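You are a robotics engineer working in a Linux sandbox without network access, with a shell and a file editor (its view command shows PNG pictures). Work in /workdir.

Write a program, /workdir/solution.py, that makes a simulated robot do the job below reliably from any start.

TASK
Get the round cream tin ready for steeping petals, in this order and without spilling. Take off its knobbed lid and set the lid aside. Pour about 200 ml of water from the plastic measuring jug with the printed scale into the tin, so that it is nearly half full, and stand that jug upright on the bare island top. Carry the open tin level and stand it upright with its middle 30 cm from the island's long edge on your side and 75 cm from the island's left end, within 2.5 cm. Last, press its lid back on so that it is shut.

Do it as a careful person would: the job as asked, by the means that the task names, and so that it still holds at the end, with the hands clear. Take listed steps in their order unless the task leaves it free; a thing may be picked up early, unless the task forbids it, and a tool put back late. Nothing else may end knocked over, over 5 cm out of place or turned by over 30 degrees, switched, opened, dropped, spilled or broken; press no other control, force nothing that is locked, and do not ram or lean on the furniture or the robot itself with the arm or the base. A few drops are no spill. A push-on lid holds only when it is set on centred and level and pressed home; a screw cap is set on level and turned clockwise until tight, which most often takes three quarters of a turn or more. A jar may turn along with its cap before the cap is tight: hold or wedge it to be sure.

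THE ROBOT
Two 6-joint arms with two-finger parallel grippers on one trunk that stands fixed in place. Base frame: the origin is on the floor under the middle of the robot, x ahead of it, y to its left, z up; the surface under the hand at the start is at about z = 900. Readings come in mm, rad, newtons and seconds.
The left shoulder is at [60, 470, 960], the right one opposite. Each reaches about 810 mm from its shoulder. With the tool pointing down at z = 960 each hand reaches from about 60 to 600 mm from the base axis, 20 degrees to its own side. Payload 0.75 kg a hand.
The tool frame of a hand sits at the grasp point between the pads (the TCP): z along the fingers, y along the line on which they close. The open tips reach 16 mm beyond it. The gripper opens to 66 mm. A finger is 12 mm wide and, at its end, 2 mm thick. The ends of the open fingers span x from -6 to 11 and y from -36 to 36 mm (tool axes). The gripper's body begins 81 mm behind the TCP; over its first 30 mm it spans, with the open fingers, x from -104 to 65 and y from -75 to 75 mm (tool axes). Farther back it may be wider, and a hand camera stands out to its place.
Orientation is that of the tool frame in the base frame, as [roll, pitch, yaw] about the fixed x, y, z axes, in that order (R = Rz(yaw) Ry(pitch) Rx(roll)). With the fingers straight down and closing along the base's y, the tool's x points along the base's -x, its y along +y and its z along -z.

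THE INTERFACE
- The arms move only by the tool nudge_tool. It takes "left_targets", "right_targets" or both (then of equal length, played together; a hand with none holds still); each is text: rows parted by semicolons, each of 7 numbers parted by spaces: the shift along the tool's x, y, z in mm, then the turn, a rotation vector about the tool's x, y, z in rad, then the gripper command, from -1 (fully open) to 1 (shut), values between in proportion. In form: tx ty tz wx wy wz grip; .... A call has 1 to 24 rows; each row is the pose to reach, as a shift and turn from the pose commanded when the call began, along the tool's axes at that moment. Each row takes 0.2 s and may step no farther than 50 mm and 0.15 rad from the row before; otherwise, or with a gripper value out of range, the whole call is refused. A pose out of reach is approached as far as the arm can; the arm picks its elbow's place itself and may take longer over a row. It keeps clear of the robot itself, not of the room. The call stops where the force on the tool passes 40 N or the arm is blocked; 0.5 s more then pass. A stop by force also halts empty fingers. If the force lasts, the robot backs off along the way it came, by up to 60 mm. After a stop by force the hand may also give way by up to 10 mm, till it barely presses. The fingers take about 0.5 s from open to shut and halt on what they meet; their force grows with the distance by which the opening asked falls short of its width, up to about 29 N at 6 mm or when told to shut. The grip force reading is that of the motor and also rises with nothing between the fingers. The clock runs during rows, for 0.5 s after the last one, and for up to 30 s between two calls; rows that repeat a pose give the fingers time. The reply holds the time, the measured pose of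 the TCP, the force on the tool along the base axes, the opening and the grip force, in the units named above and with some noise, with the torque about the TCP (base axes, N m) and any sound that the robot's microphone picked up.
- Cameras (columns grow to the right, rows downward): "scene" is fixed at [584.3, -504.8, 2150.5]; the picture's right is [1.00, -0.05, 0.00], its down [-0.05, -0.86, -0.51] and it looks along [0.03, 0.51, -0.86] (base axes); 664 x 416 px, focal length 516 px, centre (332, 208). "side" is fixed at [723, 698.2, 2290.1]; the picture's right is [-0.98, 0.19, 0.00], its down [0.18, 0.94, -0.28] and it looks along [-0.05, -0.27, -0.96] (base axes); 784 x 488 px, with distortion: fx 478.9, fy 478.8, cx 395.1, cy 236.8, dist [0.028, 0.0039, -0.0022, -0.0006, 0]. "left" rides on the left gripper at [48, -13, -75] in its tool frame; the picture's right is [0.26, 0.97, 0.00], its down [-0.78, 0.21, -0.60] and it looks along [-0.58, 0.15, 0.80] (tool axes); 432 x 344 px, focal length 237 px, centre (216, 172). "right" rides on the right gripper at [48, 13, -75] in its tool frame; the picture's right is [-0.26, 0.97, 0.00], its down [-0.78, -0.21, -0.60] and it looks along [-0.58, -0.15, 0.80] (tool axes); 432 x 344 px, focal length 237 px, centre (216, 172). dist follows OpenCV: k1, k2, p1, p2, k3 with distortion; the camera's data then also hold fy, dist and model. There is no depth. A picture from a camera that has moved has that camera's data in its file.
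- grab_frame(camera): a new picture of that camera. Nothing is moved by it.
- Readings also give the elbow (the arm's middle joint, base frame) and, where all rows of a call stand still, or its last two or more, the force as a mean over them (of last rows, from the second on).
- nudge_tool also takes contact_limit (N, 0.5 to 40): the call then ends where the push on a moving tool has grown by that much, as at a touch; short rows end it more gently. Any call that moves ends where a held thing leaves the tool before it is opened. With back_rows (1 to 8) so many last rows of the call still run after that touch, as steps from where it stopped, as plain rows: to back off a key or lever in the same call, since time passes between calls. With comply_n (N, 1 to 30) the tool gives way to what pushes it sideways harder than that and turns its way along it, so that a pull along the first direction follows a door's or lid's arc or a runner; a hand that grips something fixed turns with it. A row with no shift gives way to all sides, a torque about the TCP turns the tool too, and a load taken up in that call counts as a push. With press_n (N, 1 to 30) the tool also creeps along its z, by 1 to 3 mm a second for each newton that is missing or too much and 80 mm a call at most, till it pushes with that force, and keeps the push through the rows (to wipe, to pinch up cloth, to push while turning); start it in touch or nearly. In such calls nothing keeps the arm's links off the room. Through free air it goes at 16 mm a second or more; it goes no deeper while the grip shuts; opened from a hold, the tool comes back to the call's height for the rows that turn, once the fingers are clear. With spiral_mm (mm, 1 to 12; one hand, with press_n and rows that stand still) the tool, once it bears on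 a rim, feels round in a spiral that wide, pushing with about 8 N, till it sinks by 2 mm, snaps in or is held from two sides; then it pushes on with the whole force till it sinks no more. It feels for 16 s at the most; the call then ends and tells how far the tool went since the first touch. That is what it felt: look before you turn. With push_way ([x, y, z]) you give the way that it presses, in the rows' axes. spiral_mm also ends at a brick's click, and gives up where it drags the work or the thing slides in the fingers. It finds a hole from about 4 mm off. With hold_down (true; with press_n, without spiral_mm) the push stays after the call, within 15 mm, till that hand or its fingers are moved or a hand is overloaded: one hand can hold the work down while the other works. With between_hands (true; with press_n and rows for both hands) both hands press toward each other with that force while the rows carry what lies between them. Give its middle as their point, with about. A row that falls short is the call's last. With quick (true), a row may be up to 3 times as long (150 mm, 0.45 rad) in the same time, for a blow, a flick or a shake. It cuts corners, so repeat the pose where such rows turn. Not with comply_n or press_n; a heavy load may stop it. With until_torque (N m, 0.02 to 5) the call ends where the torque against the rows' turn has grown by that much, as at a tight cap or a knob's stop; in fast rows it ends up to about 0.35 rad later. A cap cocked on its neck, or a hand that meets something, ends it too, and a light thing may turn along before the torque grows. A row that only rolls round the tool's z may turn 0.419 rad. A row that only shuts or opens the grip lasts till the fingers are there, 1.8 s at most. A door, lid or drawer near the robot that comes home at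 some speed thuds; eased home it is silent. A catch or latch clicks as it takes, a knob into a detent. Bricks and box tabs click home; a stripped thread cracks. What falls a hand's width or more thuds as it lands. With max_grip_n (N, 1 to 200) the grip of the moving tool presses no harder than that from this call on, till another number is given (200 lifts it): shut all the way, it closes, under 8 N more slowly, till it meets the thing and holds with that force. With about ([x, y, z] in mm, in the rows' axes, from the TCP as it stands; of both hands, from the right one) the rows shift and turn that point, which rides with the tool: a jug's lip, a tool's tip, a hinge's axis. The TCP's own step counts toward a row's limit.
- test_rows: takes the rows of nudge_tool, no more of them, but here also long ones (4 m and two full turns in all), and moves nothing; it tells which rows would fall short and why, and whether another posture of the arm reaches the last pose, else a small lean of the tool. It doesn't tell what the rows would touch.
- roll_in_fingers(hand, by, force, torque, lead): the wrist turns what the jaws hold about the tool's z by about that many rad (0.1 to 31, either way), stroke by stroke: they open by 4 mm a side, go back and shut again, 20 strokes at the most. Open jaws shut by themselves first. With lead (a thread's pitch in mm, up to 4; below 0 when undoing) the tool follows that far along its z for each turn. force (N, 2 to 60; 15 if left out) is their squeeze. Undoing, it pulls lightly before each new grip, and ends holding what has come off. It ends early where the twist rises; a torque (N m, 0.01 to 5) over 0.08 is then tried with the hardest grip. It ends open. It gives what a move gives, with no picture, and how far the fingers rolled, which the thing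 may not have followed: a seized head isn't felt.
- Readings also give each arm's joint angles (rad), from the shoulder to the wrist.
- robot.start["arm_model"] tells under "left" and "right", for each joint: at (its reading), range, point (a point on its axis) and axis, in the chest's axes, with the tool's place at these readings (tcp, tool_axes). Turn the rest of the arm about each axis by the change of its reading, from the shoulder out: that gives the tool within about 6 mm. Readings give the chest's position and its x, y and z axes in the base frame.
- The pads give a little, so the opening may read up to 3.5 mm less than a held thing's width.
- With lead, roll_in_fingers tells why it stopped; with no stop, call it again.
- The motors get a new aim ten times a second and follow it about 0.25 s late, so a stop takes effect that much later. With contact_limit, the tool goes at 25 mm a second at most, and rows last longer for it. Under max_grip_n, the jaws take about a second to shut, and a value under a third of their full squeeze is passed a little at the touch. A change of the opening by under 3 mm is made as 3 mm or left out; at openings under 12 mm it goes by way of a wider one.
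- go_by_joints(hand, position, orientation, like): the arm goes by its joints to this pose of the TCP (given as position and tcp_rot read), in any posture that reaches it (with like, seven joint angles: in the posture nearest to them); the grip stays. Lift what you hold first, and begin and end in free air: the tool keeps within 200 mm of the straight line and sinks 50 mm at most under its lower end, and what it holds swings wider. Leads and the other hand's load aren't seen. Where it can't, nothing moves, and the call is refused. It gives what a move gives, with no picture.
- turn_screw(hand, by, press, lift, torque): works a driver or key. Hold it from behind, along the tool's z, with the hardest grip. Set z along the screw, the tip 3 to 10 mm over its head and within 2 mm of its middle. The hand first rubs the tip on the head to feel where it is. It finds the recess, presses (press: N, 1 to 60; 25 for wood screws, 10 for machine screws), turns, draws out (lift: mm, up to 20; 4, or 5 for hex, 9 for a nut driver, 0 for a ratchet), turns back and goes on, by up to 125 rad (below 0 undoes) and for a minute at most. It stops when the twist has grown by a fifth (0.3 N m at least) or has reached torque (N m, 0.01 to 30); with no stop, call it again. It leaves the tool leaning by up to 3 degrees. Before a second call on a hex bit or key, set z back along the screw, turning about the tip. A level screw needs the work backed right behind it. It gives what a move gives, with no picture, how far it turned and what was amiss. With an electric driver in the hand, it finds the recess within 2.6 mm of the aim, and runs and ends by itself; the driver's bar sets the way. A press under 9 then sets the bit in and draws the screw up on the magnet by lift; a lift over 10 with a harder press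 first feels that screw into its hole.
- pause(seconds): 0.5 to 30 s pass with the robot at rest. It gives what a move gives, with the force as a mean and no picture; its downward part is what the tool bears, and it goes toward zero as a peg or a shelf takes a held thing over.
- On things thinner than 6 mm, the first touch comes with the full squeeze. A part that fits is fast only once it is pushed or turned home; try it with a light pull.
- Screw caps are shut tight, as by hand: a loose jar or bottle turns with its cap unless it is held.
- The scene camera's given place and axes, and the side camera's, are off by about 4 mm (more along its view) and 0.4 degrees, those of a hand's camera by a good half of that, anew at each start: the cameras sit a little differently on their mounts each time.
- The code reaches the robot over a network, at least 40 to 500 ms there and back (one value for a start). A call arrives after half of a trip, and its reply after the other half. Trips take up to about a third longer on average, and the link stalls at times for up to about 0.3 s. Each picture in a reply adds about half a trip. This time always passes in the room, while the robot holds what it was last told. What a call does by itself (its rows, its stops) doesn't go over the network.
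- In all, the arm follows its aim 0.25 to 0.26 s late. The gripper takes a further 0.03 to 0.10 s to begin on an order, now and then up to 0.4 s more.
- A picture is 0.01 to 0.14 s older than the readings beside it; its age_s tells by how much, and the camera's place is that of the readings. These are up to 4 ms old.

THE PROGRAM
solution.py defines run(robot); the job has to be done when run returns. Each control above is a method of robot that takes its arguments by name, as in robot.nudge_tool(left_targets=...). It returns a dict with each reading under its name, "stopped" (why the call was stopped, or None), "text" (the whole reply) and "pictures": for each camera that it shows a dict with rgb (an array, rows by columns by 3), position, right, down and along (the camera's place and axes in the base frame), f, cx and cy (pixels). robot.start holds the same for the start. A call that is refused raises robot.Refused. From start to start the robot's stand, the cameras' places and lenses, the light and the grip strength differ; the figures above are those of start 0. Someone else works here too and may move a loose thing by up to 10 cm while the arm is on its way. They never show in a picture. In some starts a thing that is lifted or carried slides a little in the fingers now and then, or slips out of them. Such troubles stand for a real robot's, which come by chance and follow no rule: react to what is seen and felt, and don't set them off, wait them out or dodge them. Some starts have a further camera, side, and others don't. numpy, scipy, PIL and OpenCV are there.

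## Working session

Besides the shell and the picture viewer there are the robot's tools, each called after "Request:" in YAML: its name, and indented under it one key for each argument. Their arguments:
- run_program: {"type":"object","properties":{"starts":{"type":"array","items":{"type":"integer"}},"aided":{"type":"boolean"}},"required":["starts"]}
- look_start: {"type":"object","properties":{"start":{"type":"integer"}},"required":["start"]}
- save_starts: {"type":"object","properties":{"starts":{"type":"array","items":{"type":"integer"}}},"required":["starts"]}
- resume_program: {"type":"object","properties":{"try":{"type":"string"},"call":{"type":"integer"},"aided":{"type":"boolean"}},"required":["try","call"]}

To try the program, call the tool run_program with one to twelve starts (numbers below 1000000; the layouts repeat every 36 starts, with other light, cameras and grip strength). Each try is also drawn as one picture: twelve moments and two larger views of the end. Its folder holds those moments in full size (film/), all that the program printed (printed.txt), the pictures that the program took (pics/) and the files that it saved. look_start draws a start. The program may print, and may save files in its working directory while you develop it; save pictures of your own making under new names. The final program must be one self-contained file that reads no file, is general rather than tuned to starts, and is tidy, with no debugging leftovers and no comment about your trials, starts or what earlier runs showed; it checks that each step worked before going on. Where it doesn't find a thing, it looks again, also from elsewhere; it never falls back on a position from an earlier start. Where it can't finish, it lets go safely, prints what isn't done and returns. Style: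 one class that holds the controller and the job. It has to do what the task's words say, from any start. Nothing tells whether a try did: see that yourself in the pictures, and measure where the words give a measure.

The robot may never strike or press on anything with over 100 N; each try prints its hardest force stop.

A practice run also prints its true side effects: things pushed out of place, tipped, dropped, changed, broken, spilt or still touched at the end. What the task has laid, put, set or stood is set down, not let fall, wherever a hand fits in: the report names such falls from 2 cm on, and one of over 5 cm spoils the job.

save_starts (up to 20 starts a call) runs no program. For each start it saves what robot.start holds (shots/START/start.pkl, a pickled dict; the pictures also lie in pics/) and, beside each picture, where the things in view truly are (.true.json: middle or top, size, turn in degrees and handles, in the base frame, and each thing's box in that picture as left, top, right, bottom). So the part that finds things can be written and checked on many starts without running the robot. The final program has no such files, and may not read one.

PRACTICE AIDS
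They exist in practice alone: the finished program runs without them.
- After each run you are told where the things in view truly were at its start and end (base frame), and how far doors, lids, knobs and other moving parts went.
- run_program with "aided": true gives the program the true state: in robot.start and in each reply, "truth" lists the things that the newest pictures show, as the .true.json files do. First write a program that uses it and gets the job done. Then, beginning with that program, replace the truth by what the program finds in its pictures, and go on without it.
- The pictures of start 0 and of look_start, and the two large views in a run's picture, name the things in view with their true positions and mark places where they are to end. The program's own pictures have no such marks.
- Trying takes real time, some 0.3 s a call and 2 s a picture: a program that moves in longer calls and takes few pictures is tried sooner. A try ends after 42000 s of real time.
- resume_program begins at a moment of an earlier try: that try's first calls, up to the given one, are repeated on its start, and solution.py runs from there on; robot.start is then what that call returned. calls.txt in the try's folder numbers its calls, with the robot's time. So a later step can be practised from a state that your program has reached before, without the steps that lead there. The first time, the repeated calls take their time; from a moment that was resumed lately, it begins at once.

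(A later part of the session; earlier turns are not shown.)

```bash
cd /workdir && cat mk.sh && wc -l src/*.py && cat src/a_geo.py src/const.py
```

```text
#!/bin/bash
cd /workdir/src && cat a_geo.py const.py b_est.py c_move.py d_job.py harness.py "$@" > /workdir/solution.py && python3 -m py_compile /workdir/solution.py
  257 src/a_geo.py
  261 src/b_est.py
  307 src/c_move.py
   45 src/const.py
  255 src/d_job.py
   78 src/harness.py
 1203 total
"""Open the petal tin, pour 200 ml into it, carry it to its place and shut it again.

The arms' joint errors, the cameras' mounts and the places of the things are
estimated together by one Kalman filter, which lays the edges of simple shape
models on the edges in the pictures. Lengths are in mm, poses are 4 x 4 matrices.
"""
import itertools
from types import SimpleNamespace as Record

import cv2
import numpy as np
from scipy.spatial.transform import Rotation

HANDS = ("left", "right")
UP = np.array([0.0, 0.0, 1.0])
DEG = np.pi / 180
TABLE = 900.0

# The job: the tin's place from the island's near left corner, and the water.
GOAL = np.array([300.0, -750.0, 0.0])
WANTED_ML = 200.0


# ---------------------------------------------------------------- geometry

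def unit(v):
    return np.asarray(v, float) / np.linalg.norm(v)


def turn(rotvec):
    return cv2.Rodrigues(np.asarray(rotvec, float))[0]


def rotvec(R):
    return Rotation.from_matrix(R).as_rotvec()


def skew(v):
    return np.array([[0, -v[2], v[1]], [v[2], 0, -v[0]], [-v[1], v[0], 0]])


def pose(p=(0, 0, 0), R=np.eye(3)):
    T = np.eye(4)
    T[:3, :3], T[:3, 3] = R, p
    return T


def inverse(T):
    return pose(-T[:3, :3].T @ T[:3, 3], T[:3, :3].T)


def apply(T, points):
    return np.asarray(points, float) @ T[:3, :3].T + T[:3, 3]


def lifted(T, height):
    return pose(height * UP) @ T


def between(A, B, part):
    swing = rotvec(B[:3, :3] @ A[:3, :3].T)
    return pose(A[:3, 3] + part * (B[:3, 3] - A[:3, 3]), turn(part * swing) @ A[:3, :3])


def gap(A, B):
    """The distance and the angle between two poses."""
    return np.linalg.norm(A[:3, 3] - B[:3, 3]), np.linalg.norm(rotvec(A[:3, :3].T @ B[:3, :3]))


def heading(v):
    return np.arctan2(v[1], v[0])


def direction(azimuth, elevation=0.0):
    return np.array([np.cos(azimuth) * np.cos(elevation), np.sin(azimuth) * np.cos(elevation),
                     np.sin(elevation)])


def tilt(T):
    return np.arccos(np.clip(T[2, 2], -1, 1))


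def upright(p, yaw=0.0):
    """The pose of a thing that stands on the island top."""
    return pose([p[0], p[1], TABLE], turn(yaw * UP))


def pointing(azimuth, lean):
    """Tool axes with the fingers leaning from straight down toward an azimuth."""
    return turn(azimuth * UP) @ turn([0, -lean, 0]) @ np.diag([-1.0, 1.0, -1.0])


def eased(count):
    t = np.arange(1, count + 1) / count
    return t * t * (3 - 2 * t)


def arm_chain(model, chest):
    """The real joints of an arm model, in the base frame."""
    real = [i for i, axis in enumerate(model["axis"]) if np.linalg.norm(axis) > 0.5]
    axes = np.array([unit(model["axis"][i]) for i in real]) @ chest[:3, :3].T
    tool = Rotation.from_matrix(np.transpose(model["tool_axes"])).as_matrix()
    return Record(real=real, at=np.array(model["at"])[real], range=np.array(model["range"])[real],
                  points=apply(chest, model["point"])[real], axes=axes,
                  tool=chest @ pose(model["tcp"], tool))


def forward(arm, q):
    """The tool's pose, the joints' places and their axes."""
    T, points, axes = np.eye(4), [], []
    for point, axis, angle in zip(arm.points, arm.axes, q - arm.at):
        points.append(apply(T, point))
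        axes.append(T[:3, :3] @ axis)
        R = turn(axis * angle)
        T = T @ pose(point - R @ point, R)
    return T @ arm.tool, np.array(points), np.array(axes)


def solve(arm, target, q):
    """Joint angles near q that reach a pose, or None."""
    weight = np.array([1, 1, 1, 200, 200, 200.0])
    for _ in range(40):
        T, points, axes = forward(arm, q)
        miss = weight * np.r_[target[:3, 3] - T[:3, 3], rotvec(target[:3, :3] @ T[:3, :3].T)]
        if np.linalg.norm(miss) < 0.05:
            return q
        J = weight[:, None] * np.hstack([np.cross(axes, T[:3, 3] - points), axes]).T
        step = np.linalg.solve(J.T @ J + 25 * np.eye(6), J.T @ miss)
        q = np.clip(q + step * min(1, 0.4 / np.abs(step).max()), *arm.range.T)
    return None


# ------------------------------------------------------------------ shapes

def ring(radius, z, count=48):
    angle = np.linspace(-np.pi, np.pi, count + 1)
    return np.c_[radius * np.cos(angle), radius * np.sin(angle), np.full(count + 1, z)]


def lathe(*profile):
    return np.vstack([ring(radius, z) for radius, z in profile])


def box(xs, ys, zs):
    return np.array(list(itertools.product(xs, ys, zs)), float)


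def strap(*stations):
    """Points on a strap 20 mm wide and 9 mm thick, from (x, z, slant) along it."""
    section = ring(1.0, 0.0, 16)
    section = np.sign(section) * np.abs(section) ** 0.7
    return np.vstack([np.outer(4.5 * section[:, 0], direction(0, slant * DEG))
                      + np.outer(section[:, 1], [0, 10.2, 0]) + [x, 0, z] for x, z, slant in stations])


def jug_rim():
    angle = np.linspace(-np.pi, np.pi, 91)
    return ring(58.3 + 11.8 * np.exp(-(angle / (17.4 * DEG)) ** 2), 144.0, 90)


TIN_RADIUS, TIN_HEIGHT, TIN_FLOOR, TIN_ML_PER_MM = 47.6, 80.0, 2.5, 6.9
LID_SEAT = pose([0, 0, 67.0])
KNOB = np.array([0.0, 0.0, 37.0])
SPOUT = np.array([70.0, 0.0, 144.0])

# A thing's origin is the middle of its foot; the jug's x points to the spout. The
# outlines of the bodies show as steps in a picture, the rims as thin bright lines.
SHAPES = {
    "tin": Record(bodies=[lathe((46.8, 0.3), (48, 2.5), (48, TIN_HEIGHT))],
                  rims=[ring(TIN_RADIUS, TIN_HEIGHT)]),
    "lid": Record(bodies=[lathe((50.4, 0.5), (49.8, 15.3), (46, 19.3), (38, 21.5), (10, 23)),
                          lathe((9.5, 34.3), (10.7, 36), (10.7, 38), (9.4, 41), (4, 43.2))], rims=[]),
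    "jug": Record(bodies=[lathe((48.9, 0.3), (50, 3), (59.3, 143)),
                          strap((-60, 133.3, 90), (-80, 133.5, 105), (-92.4, 128, 140)),
                          strap((-92.4, 128, 140), (-96.6, 116, 180), (-93, 35, 180))], rims=[jug_rim()]),
    "island": Record(bodies=[], rims=[]),
}
JUG_SKIN = np.vstack([lathe(*((49.8 + 0.066 * z, z) for z in range(0, 144, 8))), jug_rim()])
FINGER = np.vstack([box((-7, 8), (-1, 3), (17,)), box((-26, 28), (-1, 42), (-62,))])
GRIPPER = box((-104, 65), (-75, 75), (-81, -130))


# ---------------------------------------------------------------- pictures

def project(view, points):
    """Pixels of points that are given in the camera's axes."""
    x, y = np.moveaxis(points[..., :2] / np.maximum(points[..., 2:], 1.0), -1, 0)
    k1, k2, p1, p2, k3 = view.dist
    if k1:
        r2 = np.minimum(x * x + y * y, 4.0)
        swell = 1 + r2 * (k1 + r2 * (k2 + r2 * k3))
        x, y = (x * swell + 2 * p1 * x * y + p2 * (r2 + 2 * x * x),
                y * swell + 2 * p2 * x * y + p1 * (r2 + 2 * y * y))
    return np.stack([x, y], -1) * view.focus + view.centre


def sample(image, pixels):
    """The image's values at an array of pixels; 0 outside of it."""
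    return cv2.remap(image, pixels.astype(np.float32), None, cv2.INTER_LINEAR)


def outline(view, points):
    """The closed line of those points of a convex body that make its outline."""
    points = points[points[:, 2] > 5]
    if len(points) < 4:
        return np.zeros((0, 3))
    order = cv2.convexHull(project(view, points).astype(np.float32), returnPoints=False)[:, 0]
    return points[np.r_[order, order[0]]]


def depth_inside(view, line, pixels):
    """How far pixels lie inside of a convex outline."""
    corners = project(view, line)
    sides = np.diff(corners, axis=0)
    inward = sides[:, ::-1] * [-1, 1] / (np.linalg.norm(sides, axis=1, keepdims=True) + 1e-9)
    return (pixels @ inward.T - (corners[:-1] * inward).sum(1)).min(1)


def spaced(view, line, spacing):
    """Points along a line, evenly spaced in the picture, and the normals there."""
    steps = np.diff(project(view, line), axis=0)
    length = np.linalg.norm(steps, axis=1) * (np.minimum(line[1:, 2], line[:-1, 2]) > 5)
    run = np.r_[0, np.cumsum(length)]
    at = np.arange(spacing / 2, run[-1], spacing)
    k = np.searchsorted(run, at) - 1
    points = line[k] + ((at - run[k]) / length[k])[:, None] * (line[k + 1] - line[k])
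    return points, steps[k][:, ::-1] * [1, -1] / length[k, None]


def edge_field(view, blur):
    """Each pixel's edge direction as a doubled angle, so that clutter cancels out."""
    image = np.log(view.rgb + 25)
    gx, gy = cv2.Sobel(image, -1, 1, 0) / 8, cv2.Sobel(image, -1, 0, 1) / 8
    parts = np.dstack([(gx * gx - gy * gy).mean(2), (2 * gx * gy).mean(2), (gx * gx + gy * gy).mean(2)])
    parts = cv2.GaussianBlur(parts / (np.sqrt(parts[..., 2:]) + 0.01), None, blur)
    return parts[..., :2] / (parts[..., 2:] + 0.01) * (view.free[..., None] > 0)


def edge_peaks(view, edges, reach):
    """Offsets and strengths of the picture's edges across each model edge."""
    across = np.arange(-reach - 2, reach + 2.1, 0.5)
    normals = edges.normals * edges.grain[:, None]
    line = edges.pixels[:, None] + across[:, None] * normals[:, None]
    along = normals[:, None, ::-1] * [1, -1]
    colour = sum(sample(view.rgb, line + k * along) for k in (-1, 0, 1)) / 3
    grey = colour.mean(2)
    step = np.linalg.norm(colour[:, 6:-2] - colour[:, 2:-6], axis=2) / 1.7
    flanks = np.array([grey[:, :-8], grey[:, 8:]])
    ridge = 1.5 * (grey[:, 4:-4] - (flanks.max(0) + flanks.mean(0)) / 2)
    response = np.where(edges.rim[:, None], ridge, step) / (grey.mean(1, keepdims=True) + 25)
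    before, here, after = response[:, :-2], response[:, 1:-1], response[:, 2:]
    offsets = across[5:-5] + 0.25 * np.clip((after - before) / np.maximum(2 * here - before - after, 1e-6), -1, 1)
    clear = sample(view.free, line)[:, 5:-5] > 0.99
    strength = np.clip((here - 0.015) / 0.05, 0, 1) * ((here >= before) & (here > after) & clear)
    return offsets, strength * np.clip(2 * here / (here.max(1, keepdims=True) + 1e-6), 0, 1)


def wall_strip(view, T, radius, half_angle, heights):
    """The colours of a vessel's far inner wall, by height; T is its pose in the camera's axes."""
    angle = heading(-inverse(T)[:3, 3]) + np.linspace(-half_angle, half_angle, 41)
    r = radius(heights)[:, None]
    pixels = project(view, apply(T, np.dstack([r * np.cos(angle), r * np.sin(angle), heights[:, None] + 0 * angle])))
    return np.log(sample(view.rgb, pixels) + 10)


def water_line(strip, heights):
    """Where a wall strip, from the top down, turns bluer: that height and the step's size."""
    sums, k = np.cumsum(strip[..., 2] - strip[..., 0], 0), 6
    steps = np.median(sums[2 * k:] - 2 * sums[k:-k] + sums[:-2 * k], 1) / k
    return heights[k + steps.argmax()] - 0.25, steps.max()


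def jug_radius(z):
    return 47.8 + 0.066 * z


def jug_holds(tipped, level=144.0):
    """The ml in the jug under a level, or under its lip when it is tipped."""
    z = np.arange(2.5, 144)
    r = jug_radius(z)
    edge = np.clip((62 - (level - z) / np.tan(max(tipped, 1e-6))) / r, -1, 1)
    return np.sum(r * r * (np.arccos(edge) - edge * np.sqrt(1 - edge * edge))) / 1000


def tip_that_leaves(ml):
    angles = np.arange(95, 9, -1) * DEG
    return np.interp(ml, [jug_holds(angle) for angle in angles], angles)


# ---------------------------------------------------------------- the robot

PLAY = np.array([0.1, 0.25, 0.25, 0.3, 0.3, 0.3]) * DEG      # joint error that changes with each move
EDGE_NOISE = 1.0
GOOD_FIT = 0.55
LAG = np.array([[-0.2, -1.9, -0.6, -0.3, -0.35, -0.25], [0.2, 0.5, 0.4, 0.3, 0.35, 0.25]]) * DEG
WORK_AREA = np.array([270.0, -600.0]), np.array([690.0, 660.0])
HAND_BALLS = np.array([[0, 26, -5, 22], [0, -26, -5, 22], [0, 45, -48, 32], [0, -45, -48, 32], [0, 50, -96, 34],
                       [0, -50, -96, 34], [45, 0, -88, 30], [-72, 0, -100, 40], [0, 0, -140, 45.0]])
BALLS = {"tin": np.array([[0, 0, 35, 64.0]]), "lid": np.array([[0, 0, 0, 54.0]]),
         "jug": np.array([[0, 0, 45, 68], [0, 0, 110, 74], [-90, 0, 110, 30], [-90, 0, 55, 28.0]])}
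```

```bash
cd /workdir && cat src/b_est.py
```

```text
class TinJob:
    """Controls both arms, keeps the estimate of the room and does the job."""

    def __init__(self, robot):
        self.robot = robot
        start = robot.start
        chest = pose(start["chest position"], Rotation.from_matrix(np.transpose(start["chest axes"])).as_matrix())
        self.arms = {hand: arm_chain(start["arm_model"][hand], chest) for hand in HANDS}
        self.take_readings(start)
        self.fixed = [camera for camera in ("side", "scene") if camera in start["pictures"]]

        names = [*HANDS, *(hand + " play" for hand in HANDS), *SHAPES,
                 *(camera + " camera" for camera in start["pictures"])]
        self.slot = {name: slice(6 * i, 6 * i + 6) for i, name in enumerate(names)}
        self.x = np.zeros(6 * len(names))
        self.P = np.zeros((len(self.x), len(self.x)))
        self.mount = {}
        for hand in HANDS:
            self.doubt(hand, np.array([1, 1.2, 1.5, 2, 2, 2]) * DEG)
            self.doubt(hand + " play", PLAY)
        for camera, picture in start["pictures"].items():
            given = self.given_pose(picture)
            if camera in HANDS:
                given = inverse(forward(self.arms[camera], self.q[camera])[0]) @ given
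                self.put(camera + " camera", camera, given, [1.5] * 3 + [0.25 * DEG] * 3)
            else:
                self.put(camera + " camera", None, given, [4] * 3 + [0.4 * DEG] * 3)
        self.setup_motion()

    # ------------------------------------------------------------ estimate

    def take_readings(self, reply):
        self.reply = reply
        self.q = {hand: np.array(reply[hand + "_joint angles"])[self.arms[hand].real] for hand in HANDS}

    @staticmethod
    def given_pose(picture):
        axes = np.transpose([picture["right"], picture["down"], picture["along"]])
        return pose(picture["position"], Rotation.from_matrix(axes).as_matrix())

    def doubt(self, name, spread):
        self.P[self.slot[name], self.slot[name]] += np.diag(np.square(spread))

    def put(self, name, parent, T, spread):
        """Start a new estimate: a pose in the frame of a parent, or of the base."""
        slot = self.slot[name]
        self.mount[name] = (parent, T)
        self.x[slot] = self.P[slot] = self.P[:, slot] = 0
        self.doubt(name, spread)

    def stand(self, name, T, spread, swing=0.0):
        """Note that a thing stands on the island top at about this pose."""
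        self.put(name, None, upright(T[:3, 3], heading(T[:3, 0])), [spread, spread, 0, 0, 0, swing])

    def joint_error(self, hand):
        return self.x[self.slot[hand]] + self.x[self.slot[hand + " play"]]

    def frame(self, name):
        """A pose in the base frame, and its twist for a change of each unknown."""
        slot = self.slot[name]
        if name in HANDS:
            T, points, axes = forward(self.arms[name], self.q[name] + self.joint_error(name))
            twists = np.zeros((6, len(self.x)))
            twists[:, slot] = twists[:, self.slot[name + " play"]] = np.hstack([np.cross(points, axes), axes]).T
            return T, twists
        parent, base = self.mount[name]
        outer, twists = self.frame(parent) if parent else (np.eye(4), np.zeros((6, len(self.x))))
        change, R = self.x[slot], outer[:3, :3]
        T = outer @ pose(base[:3, 3] + change[:3], turn(change[3:]) @ base[:3, :3])
        twists[:, slot] = np.block([[R, skew(T[:3, 3]) @ R], [0 * R, R]])
        return T, twists

    def where(self, name):
        return self.frame(name)[0]

    def place(self, name):
        return self.frame(name)[0][:3, 3]

    def snapshot(self):
        return self.x.copy(), self.P.copy(), dict(self.mount)

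    def restore(self, snapshot):
        self.x, self.P, self.mount = (part.copy() for part in snapshot)

    # -------------------------------------------------------------- seeing

    def picture(self, camera):
        return self.view_of(camera, self.robot.grab_frame(camera=camera)["pictures"][camera])

    def view_of(self, camera, picture):
        """A picture with its lens data and a mask of what the robot leaves free."""
        view = Record(camera=camera + " camera", rgb=np.asarray(picture["rgb"], np.float32),
                      focus=np.array([picture["f"], picture.get("fy", picture["f"])]),
                      centre=np.array([picture["cx"], picture["cy"]]) - 0.5,
                      dist=picture.get("dist", [0] * 5))
        if camera in HANDS:
            tool = self.given_pose(picture) @ inverse(self.mount[view.camera][1])
            q = solve(self.arms[camera], tool, self.q[camera])
            self.q[camera] = self.q[camera] if q is None else q
        view.free = np.zeros(view.rgb.shape[:2], np.float32)
        view.free[3:-3, 3:-3] = 1
        back = inverse(self.where(view.camera))
        for hand in HANDS:
            for body in self.robot_bodies(hand, camera != hand):
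                line = outline(view, apply(back, body))
                if len(line):
                    cv2.fillConvexPoly(view.free, np.clip(project(view, line), -3e4, 3e4).astype(np.int32), 0)
        return view

    def robot_bodies(self, hand, whole):
        """Convex bodies round a hand's fingers and, if asked, the rest of its arm."""
        T, joints, _ = forward(self.arms[hand], self.q[hand] + self.joint_error(hand))
        finger = FINGER + [0, self.reply[hand + "_width"] / 2, 0]
        bodies = [apply(T, finger), apply(T, finger * [1, -1, 1])]
        if whole:
            corners = box(*[(-30, 30)] * 3)
            links = [joints[1], joints[2], joints[4], apply(T, [0, 0, -130])]
            bodies += [apply(T, GRIPPER)] + [np.vstack([a + corners, b + corners]) for a, b in zip(links, links[1:])]
        return bodies

    def model_edges(self, view, names, plain=False):
        """Points on the visible edges of some things; plain leaves out the jug's handle."""
        camera = self.where(view.camera)
        lines = []
        for owner, name in enumerate(names):
            T = inverse(camera) @ self.where(name)
            shape = SHAPES[name]
            for k, body in enumerate(shape.bodies[:1] if plain and name == "jug" else shape.bodies):
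                lines.append(Record(line=outline(view, apply(T, body)), owner=owner, rim=False, T=T,
                                    front=name == "lid" and k == 1, top=body[:, 2].max() if shape.rims and not k else np.inf))
            lines += [Record(line=apply(T, rim), owner=owner, rim=True, T=T, front=False, top=np.inf)
                      for rim in shape.rims]
            if name == "island":
                lines += [Record(line=apply(T, np.outer(np.arange(10, reach, 20), way)), owner=owner, rim=False, T=T,
                                 front=True, top=np.inf) for way, reach in (([1, 0, 0], 450), ([0, -1, 0], 1100))]
        lines = [item for item in lines if len(item.line)]
        found = []
        for item in lines:
            scale = view.focus[0] / max(np.linalg.norm(item.line.mean(0)), 60)
            points, normals = spaced(view, item.line, max(2.0, 4 * scale))
            pixels = project(view, points)
            keep = apply(inverse(item.T), points)[:, 2] < item.top - 4
            for other in lines:
                hides = not other.rim and names[other.owner] != "island" and (not item.rim or other.owner != item.owner)
                if other is not item and hides and not item.front:
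                    keep &= depth_inside(view, other.line, pixels) < -0.5
            found.append(np.c_[points, pixels, normals, np.tile([item.owner, item.rim], (len(points), 1))][keep])
        table = np.vstack(found + [np.zeros((1, 9))])
        whole = len(table)
        table = table[sample(view.free, table[None, :, 3:5])[0] > 0.99]
        return Record(local=table[:, :3], points=apply(camera, table[:, :3]), pixels=table[:, 3:5],
                      normals=table[:, 5:7], owner=table[:, 7].astype(int), rim=table[:, 8] > 0,
                      grain=np.maximum(1, view.focus[0] / table[:, 2] / 1.3), camera=camera, shown=len(table) / whole)

    def pixel_slopes(self, view, name, points):
        """How the pixels of a thing's points change with the unknowns."""
        camera, twists = self.frame(view.camera)
        twists = self.frame(name)[1] - twists
        local = apply(inverse(camera), points)
        slope = np.stack([project(view, local + 0.1 * axis) - project(view, local) for axis in camera[:3, :3]], -1) / 0.1
        return np.concatenate([slope, np.cross(points[:, None], slope)], -1) @ twists

    def refine(self, view, names, prior):
        """Fit the things to the picture from the present guess; tell how well each fits."""
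        for blur in (3.0, 2.0, 1.3, 0.9, 0.7):
            edges = self.model_edges(view, names)
            if len(edges.points) < 20:
                return np.zeros(len(names))
            offsets, strength = edge_peaks(view, edges, 2 + 2 * np.ceil(blur))
            J = np.zeros((len(offsets), len(self.x)))
            for owner, name in enumerate(names):
                mine = edges.owner == owner
                slopes = self.pixel_slopes(view, name, edges.points[mine])
                J[mine] = np.einsum("ni,nik->nk", edges.normals[mine] / edges.grain[mine, None], slopes)
            step = np.zeros(len(self.x))
            for _ in range(3):
                pull = strength * np.exp(-0.5 * ((offsets - (J @ step)[:, None]) / blur) ** 2)
                total = pull.sum(1) + 1e-9
                weight = total / (total + 0.3) / (EDGE_NOISE * max(1, blur)) ** 2
                information = J.T @ (J * weight[:, None])
                gain = np.linalg.solve(np.eye(len(step)) + self.P @ information, self.P)
                wish = J.T @ (weight * (pull * offsets).sum(1) / total)
                step = prior - self.x + gain @ (wish - information @ (prior - self.x))
            self.x = self.x + step
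        self.P = (gain + gain.T) / 2
        return np.array([pull.max(1)[edges.owner == owner].sum() / max(15, np.sum(edges.owner == owner))
                         for owner in range(len(names))])

    def guesses(self, view, names, field, plain=False):
        """The best of the shifts that the estimate's doubt allows: its score and unknowns."""
        edges = self.model_edges(view, names, plain)
        if len(edges.points) < 20 or edges.shown < 0.3:
            return 0.0, self.x
        middle = edges.points.mean(0)
        slope = self.pixel_slopes(view, names[0], middle[None])[0]
        spread = slope @ self.P @ slope.T + 0.3 * np.eye(2)
        gain = self.P @ slope.T @ np.linalg.inv(spread)
        twists = (self.frame(names[0])[1] - self.frame(view.camera)[1]) @ gain
        sizes, axes = np.linalg.eigh(spread)
        counts = np.minimum(2.5 * np.sqrt(sizes) // field.step, 25).astype(int)
        grid = np.array(list(itertools.product(*(range(-n, n + 1) for n in counts)))) * field.step @ axes.T
        shifts = grid @ (twists[:3] - skew(middle) @ twists[3:]).T @ edges.camera[:3, :3]
        scores = self.agreement(edges, sample(field.image, project(view, edges.local + shifts[:, None])))
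        return scores.max() * np.sqrt(edges.shown), self.x + gain @ grid[scores.argmax()]

    @staticmethod
    def agreement(edges, directions):
        nx, ny = edges.normals.T
        return (directions * np.c_[nx * nx - ny * ny, 2 * nx * ny]).sum(-1).mean(-1)

    def field_for(self, view, point):
        blur = max(1.0, 2.0 * view.focus[0] / np.linalg.norm(point - self.place(view.camera)))
        return Record(image=edge_field(view, blur), step=1.3 * blur)

    def fit(self, view, names):
        """Fit things near where they are thought to be."""
        prior = self.x.copy()
        self.x = self.guesses(view, names, self.field_for(view, self.place(names[0])))[1]
        return self.refine(view, names, prior)

    def search(self, view, names, low, high):
        """Fit a standing thing anywhere in a rectangle of the island top."""
        lead, before = names[0], self.snapshot()
        field = self.field_for(view, np.r_[(low + high) / 2, TABLE])
        tiles = []
        for centre in itertools.product(*(np.arange(a + 35, b + 35, 70) for a, b in zip(low, high))):
            self.restore(before)
            self.stand(lead, upright(centre), 16)
            score, self.x = self.guesses(view, names, field, plain=True)
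            tiles.append((score, self.snapshot()))
        results, tried = [(np.zeros(len(names)), before)], []
        for score, snapshot in sorted(tiles, key=lambda tile: -tile[0])[:12]:
            self.restore(snapshot)
            spot = self.place(lead)
            if score <= 0.1 or len(tried) == 4 or any(np.linalg.norm(spot - other) < 35 for other in tried):
                continue
            tried.append(spot)
            self.stand(lead, upright(spot), 40)
            if lead == "jug":
                self.stand(lead, upright(spot, self.handle_scan(view, field)), 40, 15 * DEG)
            prior = before[0].copy()
            prior[self.slot[lead]] = 0
            quality = self.refine(view, names, prior)
            results.append((quality * self.looks_right(view, names), self.snapshot()))
        self.results = results
        quality, snapshot = max(results, key=lambda result: result[0].mean())
        self.restore(snapshot)
        return quality

    def handle_scan(self, view, field):
        """The jug's turn at which handle and spout agree best with the picture."""
        scores, yaws = [], np.arange(0, 360, 6) * DEG
        for yaw in yaws:
            self.x[self.slot["jug"]][5] = yaw
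            edges = self.model_edges(view, ["jug"])
            scores.append(self.agreement(edges, sample(field.image, edges.pixels[None]))[0] if len(edges.pixels) else 0)
        return yaws[np.argmax(scores)]

    def looks_right(self, view, names):
        return 1.0
```

```bash
cd /workdir && cat src/c_move.py
```

```text
    def fits(self, view, names):
        """Take in a picture if it shows the things about where they are thought to be."""
        before = self.snapshot()
        quality = self.fit(view, names).mean()
        change = self.x - before[0]
        if quality > GOOD_FIT and change @ np.linalg.solve(before[1] + 1e-9 * np.eye(len(change)), change) < 40:
            return True
        self.restore(before)
        return False

    def spots(self, view, names, low, high):
        """Take in a picture if it shows a standing thing within a rectangle."""
        before = self.snapshot()
        if self.search(view, names, low, high).mean() > GOOD_FIT + 0.05:
            return True
        self.restore(before)
        return False

    def sees(self, view, names):
        """As fits, but the thing may have been moved a little on the island top."""
        near = self.place(names[0])[:2]
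        return self.fits(view, names) or self.spots(view, names, near - 140, near + 140)

    def find(self, hand, names):
        """Look for a standing thing with the fixed cameras, then from over the island."""
        if any(self.spots(self.picture(camera), names, *WORK_AREA) for camera in self.fixed):
            return
        for y in self.arms[hand].points[1, 1] * np.array([0.4, -0.1, 0.9, -0.5]):
            middle = np.array([450, y, TABLE])
            if self.look(hand, middle + ring(130, 0), elevations=(70, 55), distances=(430,)):
                views = (self.picture(camera) for camera in (hand, *self.fixed))
                if any(self.spots(view, names, *WORK_AREA) for view in views):
                    return
        raise RuntimeError(f"the {names[0]} was not found")

    def study(self, hand, names, sides, elevation=55, distance=250):
        """Look at a standing thing from some sides; this also calibrates the arm."""
        for _ in range(3):
            seen = 0
            for side in sides:
                points = np.vstack([apply(self.where(name), body) for name in names for body in SHAPES[name].bodies])
                if self.look(hand, points[::5], (side, side - 15, side + 15), (elevation,), (distance,)):
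                    if not self.sees(self.picture(hand), names):
                        break
                    seen += 1
            else:
                if seen:
                    return
            self.find(hand, names)
        raise RuntimeError(f"the {names[0]} could not be made out from near by")

    # -------------------------------------------------------------- moving

    def setup_motion(self):
        self.aim = dict(self.q)
        self.home = dict(self.q)
        self.grip = dict.fromkeys(HANDS, -1.0)
        self.held = dict.fromkeys(HANDS)
        self.lag = {hand: LAG.copy() for hand in HANDS}
        self.sounds = ""

    def call(self, control, **arguments):
        before = self.q
        self.take_readings(getattr(self.robot, control)(**arguments))
        self.sounds += " ".join(line for line in self.reply["text"].splitlines() if line.startswith("heard"))
        for hand in HANDS:
            slot, kept = self.slot[hand + " play"], np.exp(-np.abs(self.q[hand] - before[hand]).max() / 0.3)
            self.x[slot] *= kept
            self.P[slot] *= kept
            self.P[:, slot] *= kept
            self.doubt(hand + " play", PLAY * np.sqrt(1 - kept * kept))

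    def rest(self, hand):
        """Command the pose that the arm has, so that the command is known again."""
        self.aim[hand] = self.q[hand]
        self.call("go_by_joints", hand=hand, position=self.reply[hand + "_position"],
                  orientation=self.reply[hand + "_tcp_rot"], like=self.reply[hand + "_joint angles"])

    def send(self, hand, aims, **options):
        """Command a series of joint angles as rows; tell whether all of them ran."""
        arm, steps = self.arms[hand], [self.aim[hand]]
        for aim in aims:
            distance, angle = gap(forward(arm, steps[-1])[0], forward(arm, aim)[0])
            steps += list(np.linspace(steps[-1], aim, 2 + int(max(distance / 45, angle / 0.135)))[1:])
        for first in range(1, len(steps), 24):
            batch, back = steps[first:first + 24], inverse(forward(arm, self.aim[hand])[0])
            rows = [back @ forward(arm, aim)[0] for aim in batch]
            text = "; ".join(" ".join(f"{v:.4f}" for v in (*T[:3, 3], *rotvec(T[:3, :3]), self.grip[hand])) for T in rows)
            self.call("nudge_tool", **{hand + "_targets": text}, **options)
            self.aim[hand] = batch[-1]
            if self.reply["stopped"]:
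                self.rest(hand)
                return False
        return True

    def follow(self, hand, path, hold=1, touching=False):
        """Run through true joint angles, leading each joint by the lag of its friction."""
        path = np.vstack([self.q[hand], np.array(path) - self.joint_error(hand)])
        lead, way = np.tile(self.aim[hand] - path[0], (len(path), 1)), np.full(6, -1)
        for k, joint in itertools.product(range(len(path)), range(6)):
            ahead = path[k:, joint] - path[k, joint]
            ahead = ahead[np.abs(ahead) > 0.15 * DEG]
            if len(ahead):
                way[joint] = ahead[0] > 0
                lead[k:, joint] = self.lag[hand][way[joint], joint]
        aims = np.where(way < 0, path[0], path) + lead
        done = self.send(hand, [*aims, *[aims[-1]] * hold])
        self.note(hand, path, way, touching, done)
        if done and not touching:
            for joint in np.flatnonzero((way >= 0) & (np.ptp(path[-6:], axis=0) > 0.4 * DEG)):
                miss = path[-1, joint] - self.q[hand][joint]
                self.lag[hand][way[joint], joint] += 0.4 * np.clip(miss, -0.5 * DEG, 0.5 * DEG)
        return done

    def note(self, *_):
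        pass

    def true_angles(self, hand):
        return self.q[hand] + self.joint_error(hand)

    def joint_path(self, hand, poses, q):
        """Joint angles along a series of tool poses, or None if one is out of reach."""
        path = []
        for T in poses:
            q = solve(self.arms[hand], T, q)
            if q is None:
                return None
            path.append(q)
        return path

    def trace(self, hand, poses, **options):
        path = self.joint_path(hand, poses, self.true_angles(hand))
        if path is None:
            raise RuntimeError(f"the {hand} hand can't reach {np.round(poses[-1][:3, 3])}")
        return self.follow(hand, path, **options)

    def go(self, hand, target, pace=15.0, **options):
        """Move in a straight line, by at most pace mm a row."""
        here = self.where(hand)
        distance, angle = gap(here, target)
        count = 1 + int(1.5 * max(distance, 200 * angle) / pace)
        return self.trace(hand, [between(here, target, part) for part in eased(count)], **options)

    def settle(self, hand, target, tolerance):
        for _ in range(3):
            if gap(self.where(hand), target)[0] > tolerance:
                self.go(hand, target, 6)

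    def posture(self, hand, target):
        """Joint angles for a pose with the elbow up and the wrist bent, or None."""
        arm, seed = self.arms[hand], self.home[hand].copy()
        seed[[0, 3]] = heading(target[:3, 3] - arm.points[1]), 0
        axes = forward(arm, seed)[0][:3, :3].T @ target[:3, :3]
        seed[5] = (seed[5] + np.arctan2(axes[1, 0] - axes[0, 1], axes[0, 0] + axes[1, 1]) + np.pi) % (2 * np.pi) - np.pi
        q = solve(arm, target, np.clip(seed, *arm.range.T))
        fine = q is not None and q[4] > 0.3 and abs(q[3]) < 2 and np.abs(q[:, None] - arm.range).min() > 0.12
        return q if fine else None

    def arm_balls(self, hand, q):
        """Balls (x, y, z, radius) that cover an arm, its hand and what that holds."""
        T, joints, _ = forward(self.arms[hand], q)
        forearm = np.c_[np.linspace(joints[2], joints[4], 5), np.full(5, 45)]
        balls = [np.c_[apply(T, HAND_BALLS[:, :3]), HAND_BALLS[:, 3]], forearm]
        if self.held[hand]:
            balls.append(self.thing_balls(self.held[hand], T @ self.in_hand(hand)))
        return np.vstack(balls)

    @staticmethod
    def thing_balls(name, T):
        return np.c_[apply(T, BALLS[name][:, :3]), BALLS[name][:, 3]]

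    def obstacles(self, hand, but=()):
        other = HANDS[hand == "left"]
        things = [name for name in BALLS if name in self.mount and name not in (*but, *self.held.values())]
        return np.vstack([self.arm_balls(other, self.true_angles(other))]
                         + [self.thing_balls(name, self.where(name)) for name in things])

    def clearance(self, hand, q, obstacles):
        """The arm's least distance from obstacles and from the clutter on the island."""
        balls = self.arm_balls(hand, q)
        apart = np.linalg.norm(balls[:, None, :3] - obstacles[:, :3], axis=2) - balls[:, 3:] - obstacles[:, 3]
        return min(apart.min(), (balls[:, 2] - balls[:, 3]).min() - TABLE - 60)

    def travel(self, hand, goal):
        """Swing the arm to these joint angles, over whatever is in the way."""
        arm, obstacles = self.arms[hand], self.obstacles(hand)
        for _ in range(2):
            start, routes = self.true_angles(hand), []
            wanted = min(25, *(self.clearance(hand, q, obstacles) - 3 for q in (start, goal)))
            for rise, back in ((0, 0), (60, 0), (120, 0), (80, 80), (180, 60), (100, 160)):
                stops = [start, goal]
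                if rise:
                    ends = [forward(arm, q)[0] for q in stops]
                    vias = [solve(arm, pose(rise * UP - back * direction(q[0])) @ T, q) for T, q in zip(ends, stops)]
                    if any(via is None for via in vias):
                        continue
                    stops = [start, *vias, goal]
                lengths = np.r_[0, np.cumsum(np.abs(np.diff(stops, axis=0)) @ [500, 450, 350, 100, 150, 120] + 1)]
                along = eased(2 + int(lengths[-1] / 40)) * lengths[-1]
                path = np.transpose([np.interp(along, lengths, joint) for joint in np.transpose(stops)])
                routes.append((min(self.clearance(hand, q, obstacles) for q in path), path))
                if routes[-1][0] >= wanted:
                    break
            if self.follow(hand, max(routes, key=lambda route: route[0])[1]):
                return
        raise RuntimeError(f"the {hand} arm is blocked")

    def park(self, hand):
        shoulder = self.arms[hand].points[1]
        azimuth = -np.sign(shoulder[1]) * 30 * DEG
        self.travel(hand, self.posture(hand, pose(shoulder + 300 * direction(azimuth) + 220 * UP, pointing(azimuth, 0.2))))

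    def look(self, hand, points, sides=(0, -25, 25), elevations=(55,), distances=(250,), avoid=None):
        """Bring a hand's camera to see some points; sides are counted from the shoulder's."""
        middle = (points.min(0) + points.max(0)) / 2
        toward = heading(self.arms[hand].points[1] - middle)
        obstacles = self.obstacles(hand) if avoid is None else np.vstack([self.obstacles(hand), avoid])
        view, mount = self.open_view[hand], self.mount[hand + " camera"][1]
        options = []
        for rank, (distance, elevation, side) in enumerate(itertools.product(distances, elevations, sides)):
            ray = -direction(toward + side * DEG, elevation * DEG)
            across = unit(np.cross(ray, UP))
            for spin in np.arange(0, 360, 20) * DEG:
                axes = np.c_[across, np.cross(ray, across), ray] @ turn(spin * UP) @ turn([-0.25, 0, 0])
                camera = pose(middle - distance * ray, axes)
                hidden = 1 - sample(view.free, project(view, apply(inverse(camera), points))[None]).mean()
                tool = camera @ inverse(mount)
                options.append((10 * hidden + 0.1 * rank + 0.3 * gap(tool, self.where(hand))[1], tool))
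        for _, tool in sorted(options, key=lambda option: option[0])[:120]:
            q = self.posture(hand, tool)
            if q is not None and self.clearance(hand, q, obstacles) > 20:
                self.grip[hand] = -1.0
                self.travel(hand, q)
                return True
        return False

    # ------------------------------------------------------------- gripping

    def fingers(self, hand, opening):
        """Set the opening in mm, 0 to grip; tell the width that comes of it."""
        self.grip[hand] = 1 - opening / 33
        self.send(hand, [self.aim[hand]] * 4)
        return self.reply[hand + "_width"]

    def in_hand(self, hand):
        return inverse(self.where(hand)) @ self.where(self.held[hand])

    def tool_for(self, hand, T):
        """The tool pose at which the held thing has this pose."""
        return T @ inverse(self.in_hand(hand))

    def pick(self, hand, names, name, grasp, opening, widths):
        """Grip a standing thing, with a fresh look at it before each part of the way in."""
        for _ in range(5):
            planned = self.place(name)
            q = self.posture(hand, grasp() @ pose([0, 0, -75]))
            if q is None:
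                raise RuntimeError(f"the {name} is out of the {hand} hand's reach")
            self.travel(hand, q)
            for back in (35, 0):
                if not self.sees(self.picture(hand), names) or np.linalg.norm(self.place(name) - planned) > 20:
                    break
                self.grip[hand] = 1 - opening / 33
                target = grasp() @ pose([0, 0, -back])
                self.go(hand, target, 10)
                self.settle(hand, target, 2.5 if back else 3.5)
            else:
                if widths[0] < self.fingers(hand, 0) < widths[1]:
                    self.held[hand] = name
                    self.put(name, hand, self.in_hand(hand), [3] * 3 + [3 * DEG] * 3)
                    return
                self.fingers(hand, opening)
            self.go(hand, self.where(hand) @ pose([0, 0, -60]))
            self.study(hand, names, (0,))
        raise RuntimeError(f"the {name} could not be gripped")

    def holds(self, hand):
        return self.reply[hand + "_width"] > 2

    def check_grip(self, hand, cameras):
        """See how the held thing lies in the fingers now; tell whether it is still there."""
        name = self.held[hand]
        if not self.holds(hand):
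            return False
        self.doubt(name, [1] * 3 + [1 * DEG] * 3)
        for camera in cameras:
            view = self.picture(camera)
            if not self.fits(view, [name]):
                before = self.snapshot()
                self.doubt(name, [6] * 3 + [6 * DEG] * 3)
                if not self.fits(view, [name]):
                    self.restore(before)
        return True

    def release(self, hand, opening):
        """Let go of the held thing, which stands on the island, and draw the hand back."""
        name = self.held[hand]
        self.stand(name, self.where(name), 5, 4 * DEG * (name == "jug"))
        self.held[hand] = None
        self.fingers(hand, opening)
        self.go(hand, self.where(hand) @ pose([0, 0, -75]))

    def set_down(self, hand, T, opening):
        for height, pace in ((12, 10), (-4, 5)):
            self.go(hand, self.tool_for(hand, lifted(T, height)), pace, touching=height < 0)
        self.release(hand, opening)
```

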